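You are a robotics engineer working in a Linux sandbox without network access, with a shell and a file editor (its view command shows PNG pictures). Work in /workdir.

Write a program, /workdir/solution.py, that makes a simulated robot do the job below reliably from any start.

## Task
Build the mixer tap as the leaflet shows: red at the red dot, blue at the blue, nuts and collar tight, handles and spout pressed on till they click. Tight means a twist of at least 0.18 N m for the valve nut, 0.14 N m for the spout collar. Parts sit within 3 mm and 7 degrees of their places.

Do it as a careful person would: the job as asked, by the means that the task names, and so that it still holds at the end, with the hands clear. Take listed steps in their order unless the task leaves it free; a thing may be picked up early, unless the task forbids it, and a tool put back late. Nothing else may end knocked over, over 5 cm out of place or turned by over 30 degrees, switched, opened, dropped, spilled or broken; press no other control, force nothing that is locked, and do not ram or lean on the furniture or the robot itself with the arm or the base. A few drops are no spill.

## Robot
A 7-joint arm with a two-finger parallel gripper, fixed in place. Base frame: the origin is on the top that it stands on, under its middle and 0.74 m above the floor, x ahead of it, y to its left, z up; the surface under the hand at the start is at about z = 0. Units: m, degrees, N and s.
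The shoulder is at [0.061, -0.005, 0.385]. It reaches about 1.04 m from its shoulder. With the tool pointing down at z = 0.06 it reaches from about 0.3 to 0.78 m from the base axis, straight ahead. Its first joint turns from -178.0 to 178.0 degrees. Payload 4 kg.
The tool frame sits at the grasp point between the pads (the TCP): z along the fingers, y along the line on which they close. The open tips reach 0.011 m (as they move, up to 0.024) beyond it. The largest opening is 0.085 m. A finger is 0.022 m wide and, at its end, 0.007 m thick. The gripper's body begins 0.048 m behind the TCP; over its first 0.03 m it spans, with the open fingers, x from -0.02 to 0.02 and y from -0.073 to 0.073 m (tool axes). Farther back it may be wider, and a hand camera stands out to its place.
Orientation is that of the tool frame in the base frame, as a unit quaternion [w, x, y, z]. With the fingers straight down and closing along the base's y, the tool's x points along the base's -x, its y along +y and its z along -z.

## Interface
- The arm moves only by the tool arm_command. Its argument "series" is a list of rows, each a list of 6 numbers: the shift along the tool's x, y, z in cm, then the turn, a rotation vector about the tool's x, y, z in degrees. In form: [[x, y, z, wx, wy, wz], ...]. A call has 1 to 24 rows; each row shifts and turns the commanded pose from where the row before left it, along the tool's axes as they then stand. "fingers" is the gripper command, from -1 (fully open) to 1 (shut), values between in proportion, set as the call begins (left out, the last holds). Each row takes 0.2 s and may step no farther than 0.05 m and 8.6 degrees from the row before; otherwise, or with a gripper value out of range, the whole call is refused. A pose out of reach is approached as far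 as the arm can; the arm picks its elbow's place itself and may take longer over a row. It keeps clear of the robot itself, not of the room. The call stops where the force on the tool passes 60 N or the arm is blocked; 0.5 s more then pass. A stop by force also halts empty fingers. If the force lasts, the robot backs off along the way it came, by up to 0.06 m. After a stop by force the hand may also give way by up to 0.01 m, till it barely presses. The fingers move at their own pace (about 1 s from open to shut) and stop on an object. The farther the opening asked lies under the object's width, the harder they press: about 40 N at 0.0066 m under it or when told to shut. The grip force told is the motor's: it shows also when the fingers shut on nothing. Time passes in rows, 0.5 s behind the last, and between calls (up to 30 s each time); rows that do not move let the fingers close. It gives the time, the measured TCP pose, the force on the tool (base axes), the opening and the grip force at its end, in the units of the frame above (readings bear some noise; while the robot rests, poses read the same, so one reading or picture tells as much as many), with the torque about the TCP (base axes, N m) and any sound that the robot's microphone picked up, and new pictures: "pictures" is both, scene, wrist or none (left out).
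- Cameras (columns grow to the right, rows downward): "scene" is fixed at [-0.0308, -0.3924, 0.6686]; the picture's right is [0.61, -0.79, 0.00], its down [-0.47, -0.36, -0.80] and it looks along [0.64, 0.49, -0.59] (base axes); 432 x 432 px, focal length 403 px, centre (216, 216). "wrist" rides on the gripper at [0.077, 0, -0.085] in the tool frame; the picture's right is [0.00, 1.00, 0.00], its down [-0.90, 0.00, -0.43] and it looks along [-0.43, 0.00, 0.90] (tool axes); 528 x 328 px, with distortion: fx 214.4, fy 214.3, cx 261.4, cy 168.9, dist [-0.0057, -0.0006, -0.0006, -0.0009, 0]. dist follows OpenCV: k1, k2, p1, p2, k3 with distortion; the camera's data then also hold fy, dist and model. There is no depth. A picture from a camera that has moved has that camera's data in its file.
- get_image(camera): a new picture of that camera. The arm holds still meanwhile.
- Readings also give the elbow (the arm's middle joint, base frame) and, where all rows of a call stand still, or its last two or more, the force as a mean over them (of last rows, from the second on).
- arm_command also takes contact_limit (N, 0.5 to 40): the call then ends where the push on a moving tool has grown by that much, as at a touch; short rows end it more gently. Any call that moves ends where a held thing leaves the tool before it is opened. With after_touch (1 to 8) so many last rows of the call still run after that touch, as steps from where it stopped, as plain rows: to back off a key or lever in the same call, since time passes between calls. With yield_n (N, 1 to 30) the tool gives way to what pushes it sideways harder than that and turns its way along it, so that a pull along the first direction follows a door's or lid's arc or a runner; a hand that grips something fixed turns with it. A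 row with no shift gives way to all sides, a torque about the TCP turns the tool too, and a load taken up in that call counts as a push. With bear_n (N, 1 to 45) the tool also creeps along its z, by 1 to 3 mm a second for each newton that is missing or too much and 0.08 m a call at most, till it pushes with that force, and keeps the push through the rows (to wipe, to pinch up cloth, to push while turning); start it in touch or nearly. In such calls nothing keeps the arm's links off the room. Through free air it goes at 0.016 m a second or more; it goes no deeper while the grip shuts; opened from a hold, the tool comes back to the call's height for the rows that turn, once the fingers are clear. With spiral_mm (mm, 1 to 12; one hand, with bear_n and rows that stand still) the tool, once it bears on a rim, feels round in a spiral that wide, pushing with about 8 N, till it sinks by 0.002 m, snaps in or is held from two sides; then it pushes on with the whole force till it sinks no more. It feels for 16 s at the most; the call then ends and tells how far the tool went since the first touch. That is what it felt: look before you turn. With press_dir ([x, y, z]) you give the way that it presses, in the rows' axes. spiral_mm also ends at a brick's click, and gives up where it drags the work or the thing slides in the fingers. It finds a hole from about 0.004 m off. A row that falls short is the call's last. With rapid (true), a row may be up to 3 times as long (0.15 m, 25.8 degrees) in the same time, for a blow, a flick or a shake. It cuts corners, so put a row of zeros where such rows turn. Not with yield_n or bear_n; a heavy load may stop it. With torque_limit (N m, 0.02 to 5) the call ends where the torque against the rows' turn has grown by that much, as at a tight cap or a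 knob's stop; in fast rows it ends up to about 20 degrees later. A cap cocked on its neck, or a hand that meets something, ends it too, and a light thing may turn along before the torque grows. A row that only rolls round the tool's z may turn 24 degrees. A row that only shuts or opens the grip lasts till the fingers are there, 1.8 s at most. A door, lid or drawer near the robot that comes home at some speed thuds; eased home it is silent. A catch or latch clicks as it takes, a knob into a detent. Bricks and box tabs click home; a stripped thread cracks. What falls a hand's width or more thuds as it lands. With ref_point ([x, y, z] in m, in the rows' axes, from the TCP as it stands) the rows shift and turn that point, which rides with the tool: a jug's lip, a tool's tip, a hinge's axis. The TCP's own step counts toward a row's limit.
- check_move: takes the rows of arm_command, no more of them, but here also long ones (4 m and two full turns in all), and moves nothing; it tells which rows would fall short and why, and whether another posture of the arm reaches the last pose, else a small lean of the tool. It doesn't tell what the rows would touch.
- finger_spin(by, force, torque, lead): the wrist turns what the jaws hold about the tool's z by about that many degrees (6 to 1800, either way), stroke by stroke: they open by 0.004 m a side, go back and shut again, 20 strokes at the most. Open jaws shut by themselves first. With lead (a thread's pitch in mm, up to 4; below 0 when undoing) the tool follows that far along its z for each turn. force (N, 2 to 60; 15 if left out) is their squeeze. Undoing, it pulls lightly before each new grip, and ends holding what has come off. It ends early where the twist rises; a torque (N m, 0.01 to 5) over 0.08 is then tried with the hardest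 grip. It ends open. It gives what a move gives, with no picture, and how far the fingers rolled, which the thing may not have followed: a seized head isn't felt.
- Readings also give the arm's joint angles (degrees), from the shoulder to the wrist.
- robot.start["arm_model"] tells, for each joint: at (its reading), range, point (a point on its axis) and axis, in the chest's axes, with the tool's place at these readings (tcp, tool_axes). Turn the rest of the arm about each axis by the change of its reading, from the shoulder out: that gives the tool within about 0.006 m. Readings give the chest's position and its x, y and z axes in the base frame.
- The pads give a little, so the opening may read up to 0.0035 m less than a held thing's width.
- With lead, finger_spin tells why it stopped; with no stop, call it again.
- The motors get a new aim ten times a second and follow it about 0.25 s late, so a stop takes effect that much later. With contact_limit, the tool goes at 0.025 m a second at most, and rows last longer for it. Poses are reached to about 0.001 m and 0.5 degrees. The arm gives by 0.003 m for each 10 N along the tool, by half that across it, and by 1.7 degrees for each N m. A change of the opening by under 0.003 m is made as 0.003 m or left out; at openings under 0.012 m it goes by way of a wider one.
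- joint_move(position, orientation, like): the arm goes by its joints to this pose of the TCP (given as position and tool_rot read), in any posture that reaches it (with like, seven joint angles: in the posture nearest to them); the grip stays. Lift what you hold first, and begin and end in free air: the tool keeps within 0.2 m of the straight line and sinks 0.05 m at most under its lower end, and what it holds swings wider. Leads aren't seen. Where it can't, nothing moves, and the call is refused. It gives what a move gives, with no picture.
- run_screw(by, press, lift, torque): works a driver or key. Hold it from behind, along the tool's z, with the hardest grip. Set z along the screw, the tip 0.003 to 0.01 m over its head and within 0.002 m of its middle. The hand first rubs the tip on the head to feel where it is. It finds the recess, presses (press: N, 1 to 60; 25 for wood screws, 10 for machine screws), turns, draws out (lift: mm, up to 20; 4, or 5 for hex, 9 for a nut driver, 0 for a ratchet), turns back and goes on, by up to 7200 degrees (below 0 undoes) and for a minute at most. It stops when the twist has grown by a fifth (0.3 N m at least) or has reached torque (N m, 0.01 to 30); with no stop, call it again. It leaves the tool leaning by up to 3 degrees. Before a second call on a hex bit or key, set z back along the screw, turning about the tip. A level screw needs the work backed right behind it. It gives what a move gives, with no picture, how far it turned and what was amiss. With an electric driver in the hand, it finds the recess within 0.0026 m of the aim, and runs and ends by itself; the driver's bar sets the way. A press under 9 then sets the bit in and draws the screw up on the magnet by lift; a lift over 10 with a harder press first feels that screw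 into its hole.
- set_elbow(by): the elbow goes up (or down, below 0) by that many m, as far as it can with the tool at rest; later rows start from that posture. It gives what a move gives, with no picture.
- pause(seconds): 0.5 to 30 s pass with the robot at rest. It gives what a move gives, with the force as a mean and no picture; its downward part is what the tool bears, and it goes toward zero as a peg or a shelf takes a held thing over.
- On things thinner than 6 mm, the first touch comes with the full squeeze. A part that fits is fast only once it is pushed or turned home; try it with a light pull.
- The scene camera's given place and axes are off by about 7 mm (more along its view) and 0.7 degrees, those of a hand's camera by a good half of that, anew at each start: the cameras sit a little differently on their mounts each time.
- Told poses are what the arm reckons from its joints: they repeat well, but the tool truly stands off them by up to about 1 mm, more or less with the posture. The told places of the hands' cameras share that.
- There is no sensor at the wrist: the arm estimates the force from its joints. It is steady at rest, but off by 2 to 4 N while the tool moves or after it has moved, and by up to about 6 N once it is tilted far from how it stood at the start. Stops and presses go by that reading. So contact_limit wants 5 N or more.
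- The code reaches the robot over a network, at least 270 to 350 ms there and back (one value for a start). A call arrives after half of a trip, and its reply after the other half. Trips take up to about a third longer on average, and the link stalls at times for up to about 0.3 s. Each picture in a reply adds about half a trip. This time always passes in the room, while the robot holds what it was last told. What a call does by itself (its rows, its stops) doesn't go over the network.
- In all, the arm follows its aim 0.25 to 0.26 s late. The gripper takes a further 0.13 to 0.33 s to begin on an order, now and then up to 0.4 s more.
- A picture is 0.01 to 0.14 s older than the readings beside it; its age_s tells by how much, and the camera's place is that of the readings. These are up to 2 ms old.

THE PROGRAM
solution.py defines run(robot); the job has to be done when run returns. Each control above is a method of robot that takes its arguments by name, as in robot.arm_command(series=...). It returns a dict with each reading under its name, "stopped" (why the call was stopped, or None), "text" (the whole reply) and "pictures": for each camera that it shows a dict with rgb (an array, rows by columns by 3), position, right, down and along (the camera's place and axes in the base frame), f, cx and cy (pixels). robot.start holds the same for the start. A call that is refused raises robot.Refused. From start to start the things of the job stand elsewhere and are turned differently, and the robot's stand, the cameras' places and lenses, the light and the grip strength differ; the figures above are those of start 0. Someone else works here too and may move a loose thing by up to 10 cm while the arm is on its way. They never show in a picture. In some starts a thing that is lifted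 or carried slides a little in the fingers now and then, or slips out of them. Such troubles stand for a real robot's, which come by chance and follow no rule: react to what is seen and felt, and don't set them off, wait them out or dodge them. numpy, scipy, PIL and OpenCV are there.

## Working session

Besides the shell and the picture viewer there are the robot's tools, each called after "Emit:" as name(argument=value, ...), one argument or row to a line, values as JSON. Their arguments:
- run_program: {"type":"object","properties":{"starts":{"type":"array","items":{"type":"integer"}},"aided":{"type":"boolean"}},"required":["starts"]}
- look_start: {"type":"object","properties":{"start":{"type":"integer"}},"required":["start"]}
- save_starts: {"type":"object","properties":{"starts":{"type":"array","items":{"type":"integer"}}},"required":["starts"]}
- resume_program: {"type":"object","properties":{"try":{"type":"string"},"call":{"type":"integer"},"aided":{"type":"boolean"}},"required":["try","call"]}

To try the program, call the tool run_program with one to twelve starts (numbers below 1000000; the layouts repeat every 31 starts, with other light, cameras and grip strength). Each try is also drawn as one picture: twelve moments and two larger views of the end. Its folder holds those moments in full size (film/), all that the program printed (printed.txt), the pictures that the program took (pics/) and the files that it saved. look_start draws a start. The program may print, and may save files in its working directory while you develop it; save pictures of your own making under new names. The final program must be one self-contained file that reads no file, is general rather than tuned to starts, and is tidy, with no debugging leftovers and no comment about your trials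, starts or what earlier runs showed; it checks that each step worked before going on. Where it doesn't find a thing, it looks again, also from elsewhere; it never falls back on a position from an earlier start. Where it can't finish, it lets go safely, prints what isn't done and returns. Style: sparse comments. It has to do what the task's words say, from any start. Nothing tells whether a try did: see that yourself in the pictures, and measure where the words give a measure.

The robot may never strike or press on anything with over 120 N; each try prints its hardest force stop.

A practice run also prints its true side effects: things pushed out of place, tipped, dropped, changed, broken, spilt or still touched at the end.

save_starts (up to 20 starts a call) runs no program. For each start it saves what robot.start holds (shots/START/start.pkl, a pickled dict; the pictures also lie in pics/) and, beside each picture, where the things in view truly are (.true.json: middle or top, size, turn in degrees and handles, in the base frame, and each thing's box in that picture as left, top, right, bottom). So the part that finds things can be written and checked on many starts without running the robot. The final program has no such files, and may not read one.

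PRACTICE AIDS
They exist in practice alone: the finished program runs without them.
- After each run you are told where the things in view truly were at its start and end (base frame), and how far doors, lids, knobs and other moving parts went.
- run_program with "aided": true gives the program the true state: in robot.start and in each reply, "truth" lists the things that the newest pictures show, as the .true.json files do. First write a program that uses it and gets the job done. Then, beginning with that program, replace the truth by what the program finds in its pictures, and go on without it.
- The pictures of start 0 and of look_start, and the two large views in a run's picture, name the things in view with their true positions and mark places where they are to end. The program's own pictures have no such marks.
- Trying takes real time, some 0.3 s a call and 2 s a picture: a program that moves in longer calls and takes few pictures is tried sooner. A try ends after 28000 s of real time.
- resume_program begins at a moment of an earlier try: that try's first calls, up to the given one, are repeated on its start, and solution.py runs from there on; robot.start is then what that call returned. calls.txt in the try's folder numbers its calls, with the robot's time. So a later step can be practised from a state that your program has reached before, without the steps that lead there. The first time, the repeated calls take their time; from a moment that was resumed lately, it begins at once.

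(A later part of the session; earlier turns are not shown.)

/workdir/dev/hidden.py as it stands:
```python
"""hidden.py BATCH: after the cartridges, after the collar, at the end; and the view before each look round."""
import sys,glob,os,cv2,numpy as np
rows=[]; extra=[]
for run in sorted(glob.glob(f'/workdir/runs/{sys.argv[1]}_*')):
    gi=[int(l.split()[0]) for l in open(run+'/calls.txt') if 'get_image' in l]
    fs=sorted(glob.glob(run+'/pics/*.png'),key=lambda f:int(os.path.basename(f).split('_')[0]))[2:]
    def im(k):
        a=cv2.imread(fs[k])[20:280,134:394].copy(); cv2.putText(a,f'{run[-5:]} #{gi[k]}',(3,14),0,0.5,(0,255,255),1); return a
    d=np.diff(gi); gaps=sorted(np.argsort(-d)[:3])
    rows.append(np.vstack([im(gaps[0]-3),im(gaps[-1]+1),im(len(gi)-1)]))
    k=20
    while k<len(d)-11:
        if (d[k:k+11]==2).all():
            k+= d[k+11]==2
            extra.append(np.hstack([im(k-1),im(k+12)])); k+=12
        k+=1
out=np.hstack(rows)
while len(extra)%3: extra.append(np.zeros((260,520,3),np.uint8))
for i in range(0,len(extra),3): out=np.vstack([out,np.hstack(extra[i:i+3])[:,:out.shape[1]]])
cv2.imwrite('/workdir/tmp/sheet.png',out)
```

View /workdir/tmp/sheet.png

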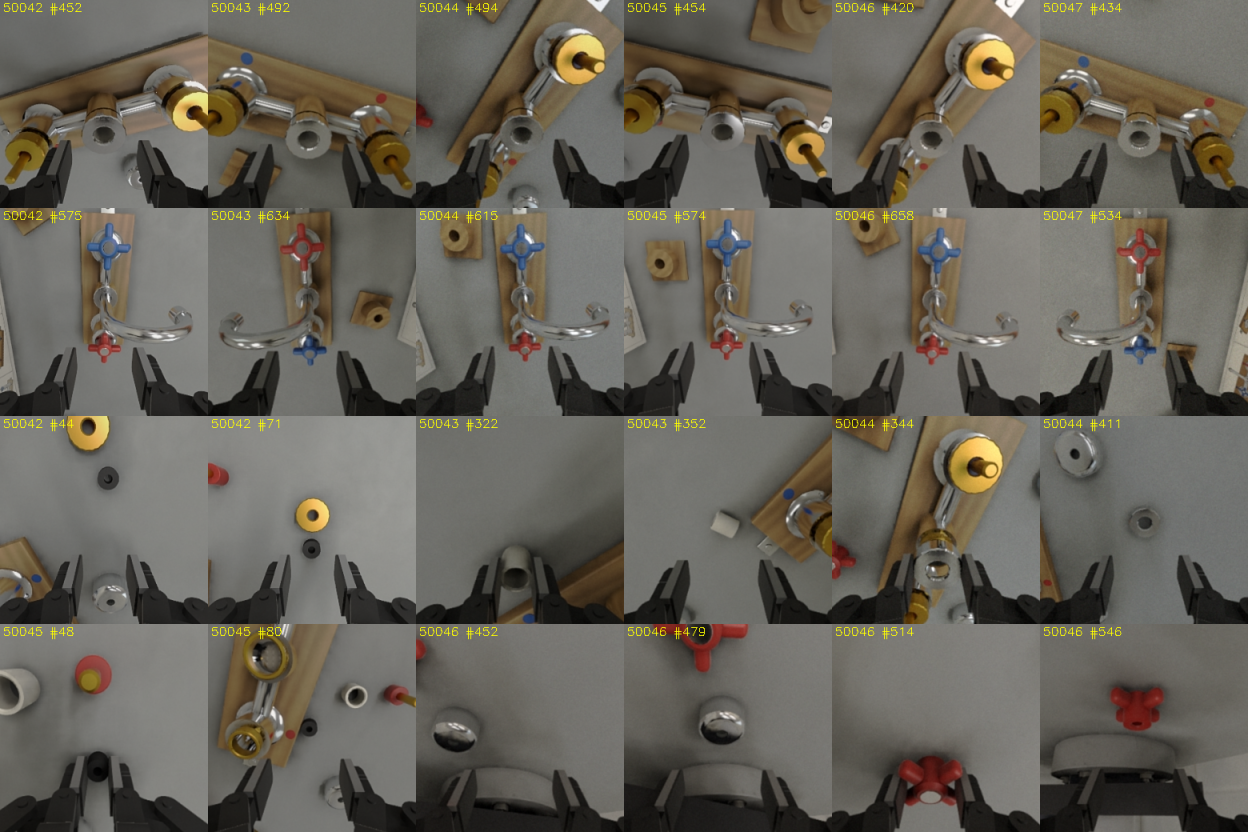

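Emit:
run_program(
  starts=[50048,50049,50050,50051,50052,50053],
)

```text
start 50048: the program ran to its end; ended at 1117 s after 631 calls; force stops 0; side effects: none; picture: runs/066_start50048/film.png
truly, at the start (base frame, m): seat seal middle [0.273, 0.281, 0.007], turned -127.0 degrees; red cartridge middle [0.782, 0.134, 0.027], turned 20.0 degrees; valve shroud middle [0.294, -0.013, 0.014], turned -161.0 degrees; seat seal middle [0.664, 0.184, 0.007], turned 133.0 degrees; blue cartridge middle [0.495, 0.146, 0.027], turned -59.0 degrees; valve shroud middle [0.574, 0.121, 0.014], turned 88.0 degrees; spout bush middle [0.144, 0.277, 0.014], turned 69.0 degrees; valve nut middle [0.219, 0.066, 0.007], turned -114.0 degrees; red tap handle middle [0.389, 0.383, 0.014], turned -169.0 degrees; valve nut middle [0.661, -0.018, 0.007], turned 84.0 degrees; blue tap handle middle [0.748, 0.215, 0.014], turned 101.0 degrees; spout collar middle [0.444, 0.297, 0.007], turned 169.0 degrees; swan spout middle [0.525, 0.356, 0.089], turned -91.0 degrees; leaflet middle [0.453, 0.544, 0.133], turned -1.0 degrees; spout block middle [0.572, 0.355, 0.024], turned -1.0 degrees
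truly, at the end (base frame, m): valve shroud middle [0.535, 0.23, 0.074], turned -135.0 degrees; valve shroud middle [0.385, 0.231, 0.074], turned 118.0 degrees; red tap handle middle [0.385, 0.231, 0.104], turned -180.0 degrees; blue tap handle middle [0.535, 0.231, 0.104], turned 90.0 degrees; spout collar middle [0.46, 0.23, 0.071], turned -118.0 degrees; swan spout middle [0.46, 0.184, 0.129], turned 0.0 degrees; spout block middle [0.573, 0.355, 0.024], turned -2.0 degrees; leaflet middle [0.453, 0.544, 0.133], turned -1.0 degrees
Trying the nut again: stopped in row 4: the held thing left the tool; the commanded pose is now the measured one.
Trying the shroud again: stopped in row 4: the held thing left the tool; the commanded pose is now the measured one.
The tap is built.

start 50049: the program ran to its end; ended at 932 s after 518 calls; force stops 0; side effects: none; picture: runs/066_start50049/film.png
truly, at the start (base frame, m): seat seal middle [0.586, 0.244, 0.007], turned 158.0 degrees; red cartridge middle [0.327, 0.203, 0.027], turned 176.0 degrees; valve shroud middle [0.708, 0.296, 0.014], turned -130.0 degrees; seat seal middle [0.316, -0.042, 0.007], turned -129.0 degrees; blue cartridge middle [0.648, 0.186, 0.027], turned -147.0 degrees; valve shroud middle [0.254, 0.03, 0.014], turned 74.0 degrees; spout bush middle [0.814, 0.129, 0.014], turned 147.0 degrees; valve nut middle [0.646, 0.26, 0.007], turned 67.0 degrees; red tap handle middle [0.635, 0.053, 0.014], turned 96.0 degrees; blue tap handle middle [0.318, -0.157, 0.014], turned 85.0 degrees; spout collar middle [0.57, -0.007, 0.007], turned -129.0 degrees; swan spout middle [0.534, -0.052, 0.089], turned 141.0 degrees
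truly, at the end (base frame, m): valve shroud middle [0.421, 0.024, 0.074], turned -144.0 degrees; valve shroud middle [0.527, 0.131, 0.074], turned 75.0 degrees; red tap handle middle [0.527, 0.131, 0.104], turned 135.0 degrees; blue tap handle middle [0.421, 0.024, 0.104], turned 135.0 degrees; spout collar middle [0.474, 0.078, 0.071], turned -114.0 degrees; swan spout middle [0.441, 0.11, 0.129], turned -134.0 degrees; spout block middle [0.503, -0.088, 0.024], turned -135.0 degrees; leaflet middle [0.697, -0.169, 0.133], turned -135.0 degrees
The tap is built.

start 50050: the program ran to its end; ended at 888 s after 485 calls; force stops 0; side effects: none; picture: runs/066_start50050/film.png
truly, at the start (base frame, m): seat seal middle [0.416, 0.48, 0.007], turned 1.0 degrees; red cartridge middle [0.483, 0.199, 0.027], turned 168.0 degrees; valve shroud middle [0.309, 0.046, 0.014], turned -128.0 degrees; seat seal middle [0.784, 0.091, 0.007], turned -119.0 degrees; blue cartridge middle [0.352, 0.107, 0.027], turned -105.0 degrees; valve shroud middle [0.588, 0.049, 0.014], turned -51.0 degrees; spout bush middle [0.168, 0.284, 0.014], turned 10.0 degrees; valve nut middle [0.262, 0.145, 0.007], turned 69.0 degrees; red tap handle middle [0.351, 0.387, 0.014], turned 74.0 degrees; valve nut middle [0.577, 0.128, 0.007], turned 22.0 degrees; blue tap handle middle [0.699, 0.295, 0.014], turned -2.0 degrees; spout collar middle [0.438, 0.352, 0.007], turned 126.0 degrees; swan spout middle [0.526, 0.42, 0.089], turned -95.0 degrees; leaflet middle [0.48, 0.611, 0.133], turned 0.0 degrees
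truly, at the end (base frame, m): valve shroud middle [0.535, 0.28, 0.074], turned -108.0 degrees; valve shroud middle [0.386, 0.28, 0.074], turned -21.0 degrees; red tap handle middle [0.385, 0.28, 0.104], turned 90.0 degrees; blue tap handle middle [0.535, 0.28, 0.104], turned 0.0 degrees; spout collar middle [0.46, 0.28, 0.071], turned 66.0 degrees; swan spout middle [0.46, 0.234, 0.129], turned 0.0 degrees; spout block middle [0.574, 0.415, 0.024], turned -6.0 degrees; leaflet middle [0.48, 0.611, 0.133], turned 0.0 degrees
Trying the nut again: stopped in row 11: the held thing left the tool; the commanded pose is now the measured one.
The tap is built.

start 50051: the program ran to its end; ended at 953 s after 533 calls; force stops 0; side effects: none; picture: runs/066_start50051/film.png
truly, at the start (base frame, m): seat seal middle [0.323, -0.232, 0.007], turned 144.0 degrees; red cartridge middle [0.476, -0.201, 0.027], turned 96.0 degrees; valve shroud middle [0.286, 0.011, 0.014], turned -115.0 degrees; seat seal middle [0.593, -0.341, 0.007], turned 15.0 degrees; blue cartridge middle [0.219, -0.126, 0.027], turned 126.0 degrees; valve shroud middle [0.42, -0.269, 0.014], turned -82.0 degrees; spout bush middle [0.402, -0.091, 0.014], turned -69.0 degrees; valve nut middle [0.295, -0.106, 0.007], turned -90.0 degrees; red tap handle middle [0.351, 0.065, 0.014], turned 101.0 degrees; valve nut middle [0.646, -0.304, 0.007], turned -168.0 degrees; blue tap handle middle [0.715, -0.195, 0.014], turned -55.0 degrees; spout collar middle [0.524, 0.005, 0.007], turned -25.0 degrees; swan spout middle [0.576, -0.019, 0.089], turned -115.0 degrees
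truly, at the end (base frame, m): valve shroud middle [0.541, -0.145, 0.074], turned -131.0 degrees; valve shroud middle [0.435, -0.039, 0.074], turned -46.0 degrees; red tap handle middle [0.435, -0.038, 0.104], turned 45.0 degrees; blue tap handle middle [0.54, -0.145, 0.104], turned -45.0 degrees; spout collar middle [0.488, -0.092, 0.071], turned -110.0 degrees; swan spout middle [0.456, -0.125, 0.129], turned -44.0 degrees; spout block middle [0.619, -0.039, 0.024], turned -28.0 degrees; leaflet middle [0.688, 0.135, 0.133], turned -43.0 degrees
The tap is built.

start 50052: the program ran to its end; ended at 1187 s after 641 calls; force stops 0; side effects: none; picture: runs/066_start50052/film.png
truly, at the start (base frame, m): seat seal middle [0.332, 0.263, 0.007], turned 100.0 degrees; red cartridge middle [0.587, 0.401, 0.027], turned 20.0 degrees; valve shroud middle [0.431, 0.133, 0.014], turned -107.0 degrees; seat seal middle [0.732, 0.186, 0.007], turned -167.0 degrees; blue cartridge middle [0.487, 0.063, 0.027], turned -127.0 degrees; valve shroud middle [0.835, 0.433, 0.014], turned -71.0 degrees; spout bush middle [0.495, 0.307, 0.014], turned 84.0 degrees; valve nut middle [0.34, 0.101, 0.007], turned 90.0 degrees; red tap handle middle [0.381, 0.325, 0.014], turned 96.0 degrees; valve nut middle [0.874, 0.061, 0.007], turned -166.0 degrees; blue tap handle middle [0.745, 0.112, 0.014], turned 55.0 degrees; spout collar middle [0.554, 0.345, 0.007], turned 2.0 degrees; swan spout middle [0.611, 0.347, 0.089], turned -88.0 degrees; spout block middle [0.659, 0.348, 0.024], turned 2.0 degrees
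truly, at the end (base frame, m): valve shroud middle [0.485, 0.23, 0.074], turned -97.0 degrees; valve shroud middle [0.635, 0.23, 0.074], turned 8.0 degrees; red tap handle middle [0.485, 0.23, 0.104], turned 90.0 degrees; blue tap handle middle [0.634, 0.229, 0.104], turned 90.0 degrees; spout collar middle [0.56, 0.23, 0.071], turned -28.0 degrees; swan spout middle [0.559, 0.184, 0.129], turned -1.0 degrees; spout block middle [0.658, 0.348, 0.024], turned -1.0 degrees; leaflet middle [0.531, 0.554, 0.133], turned 4.0 degrees
Trying the blue cartridge again: stopped in row 8: the held thing left the tool; the commanded pose is now the measured one.
Trying the shroud again: stopped in row 4: the held thing left the tool; the commanded pose is now the measured one.
The tap is built.

start 50053: the program ran to its end; ended at 885 s after 519 calls; force stops 0; side effects: none; picture: runs/066_start50053/film.png
truly, at the start (base frame, m): seat seal middle [0.359, 0.39, 0.007], turned 6.0 degrees; red cartridge middle [0.527, 0.171, 0.027], turned -34.0 degrees; valve shroud middle [0.354, 0.036, 0.014], turned -171.0 degrees; seat seal middle [0.653, 0.224, 0.007], turned 72.0 degrees; blue cartridge middle [0.289, 0.133, 0.027], turned -2.0 degrees; valve shroud middle [0.867, 0.369, 0.014], turned 179.0 degrees; spout bush middle [0.52, 0.11, 0.014], turned -117.0 degrees; valve nut middle [0.279, 0.332, 0.007], turned 131.0 degrees; red tap handle middle [0.285, 0.424, 0.014], turned -93.0 degrees; valve nut middle [0.823, 0.196, 0.007], turned 136.0 degrees; blue tap handle middle [0.758, 0.325, 0.014], turned 101.0 degrees; spout collar middle [0.443, 0.371, 0.007], turned 98.0 degrees; swan spout middle [0.57, 0.399, 0.089], turned -64.0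 degrees
truly, at the end (base frame, m): valve shroud middle [0.435, 0.28, 0.074], turned -141.0 degrees; valve shroud middle [0.585, 0.28, 0.074], turned -81.0 degrees; red tap handle middle [0.435, 0.28, 0.104], turned -90.0 degrees; blue tap handle middle [0.585, 0.28, 0.104], turned 90.0 degrees; spout collar middle [0.51, 0.28, 0.071], turned 68.0 degrees; swan spout middle [0.51, 0.234, 0.129], turned 0.0 degrees; spout block middle [0.614, 0.418, 0.024], turned 25.0 degrees; leaflet middle [0.554, 0.597, 0.133], turned 2.0 degrees
The tap is built.
```

```bash
cd /workdir && python dev/hidden.py 066 && python -c "
import cv2
a=cv2.imread('tmp/sheet.png')[260:]; cv2.imwrite('tmp/sheet.png',cv2.resize(a,None,fx=0.8,fy=0.8,interpolation=cv2.INTER_AREA))"; md5sum solution.py runs/066_start50053/solution.py runs/065_start50042/solution.py; grep -nE "open\(|pickle|DEV|truth|note\(|imwrite|5[0-9]{4}\b" solution.py; grep -n "^import\|^from" solution.py
```

```text
54b1abaf43d4144d2ff1360595cc727e  solution.py
54b1abaf43d4144d2ff1360595cc727e  runs/066_start50053/solution.py
54b1abaf43d4144d2ff1360595cc727e  runs/065_start50042/solution.py
3:from contextlib import suppress
4:from dataclasses import dataclass, replace
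5:from functools import cached_property
7:import cv2
8:import numpy as np
9:from scipy import ndimage
10:from scipy.optimize import least_squares, linear_sum_assignment
11:from scipy.spatial import KDTree
12:from scipy.spatial.transform import Rotation
```

View /workdir/tmp/sheet.png

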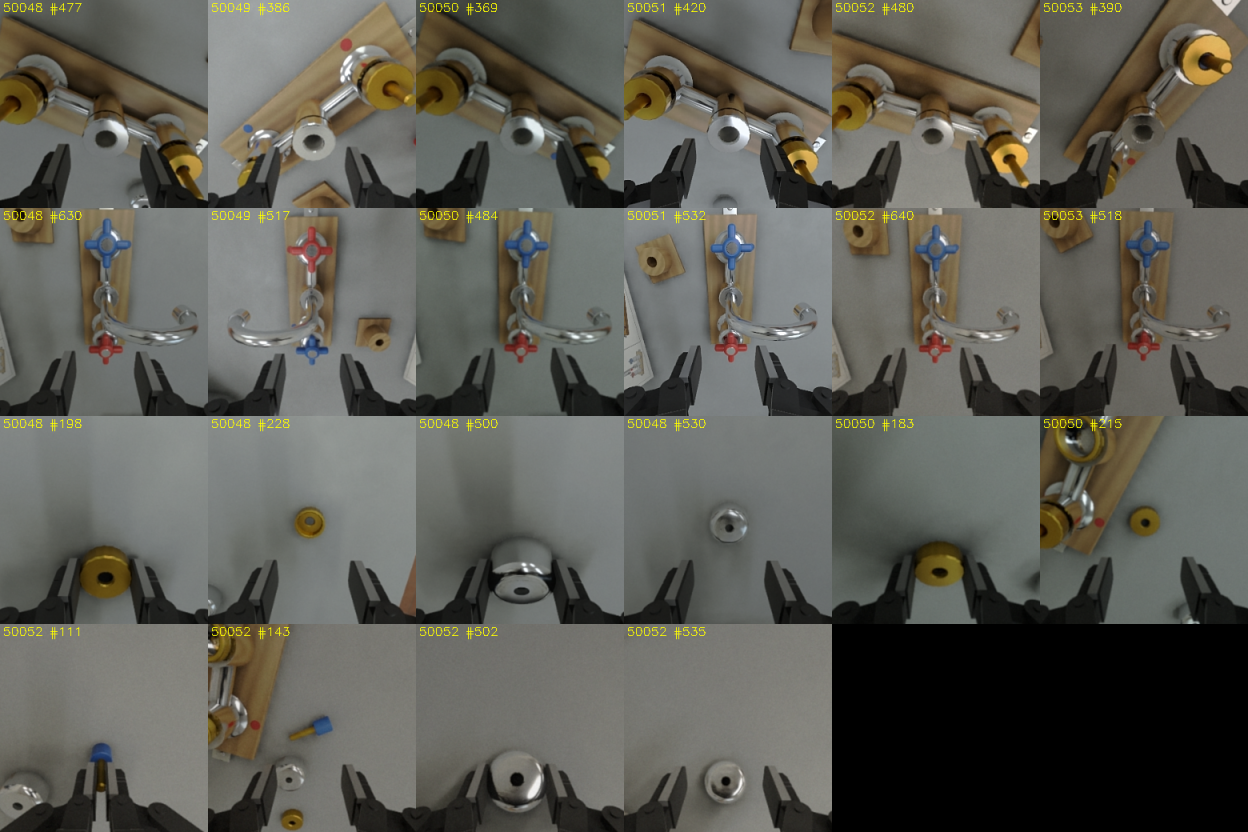

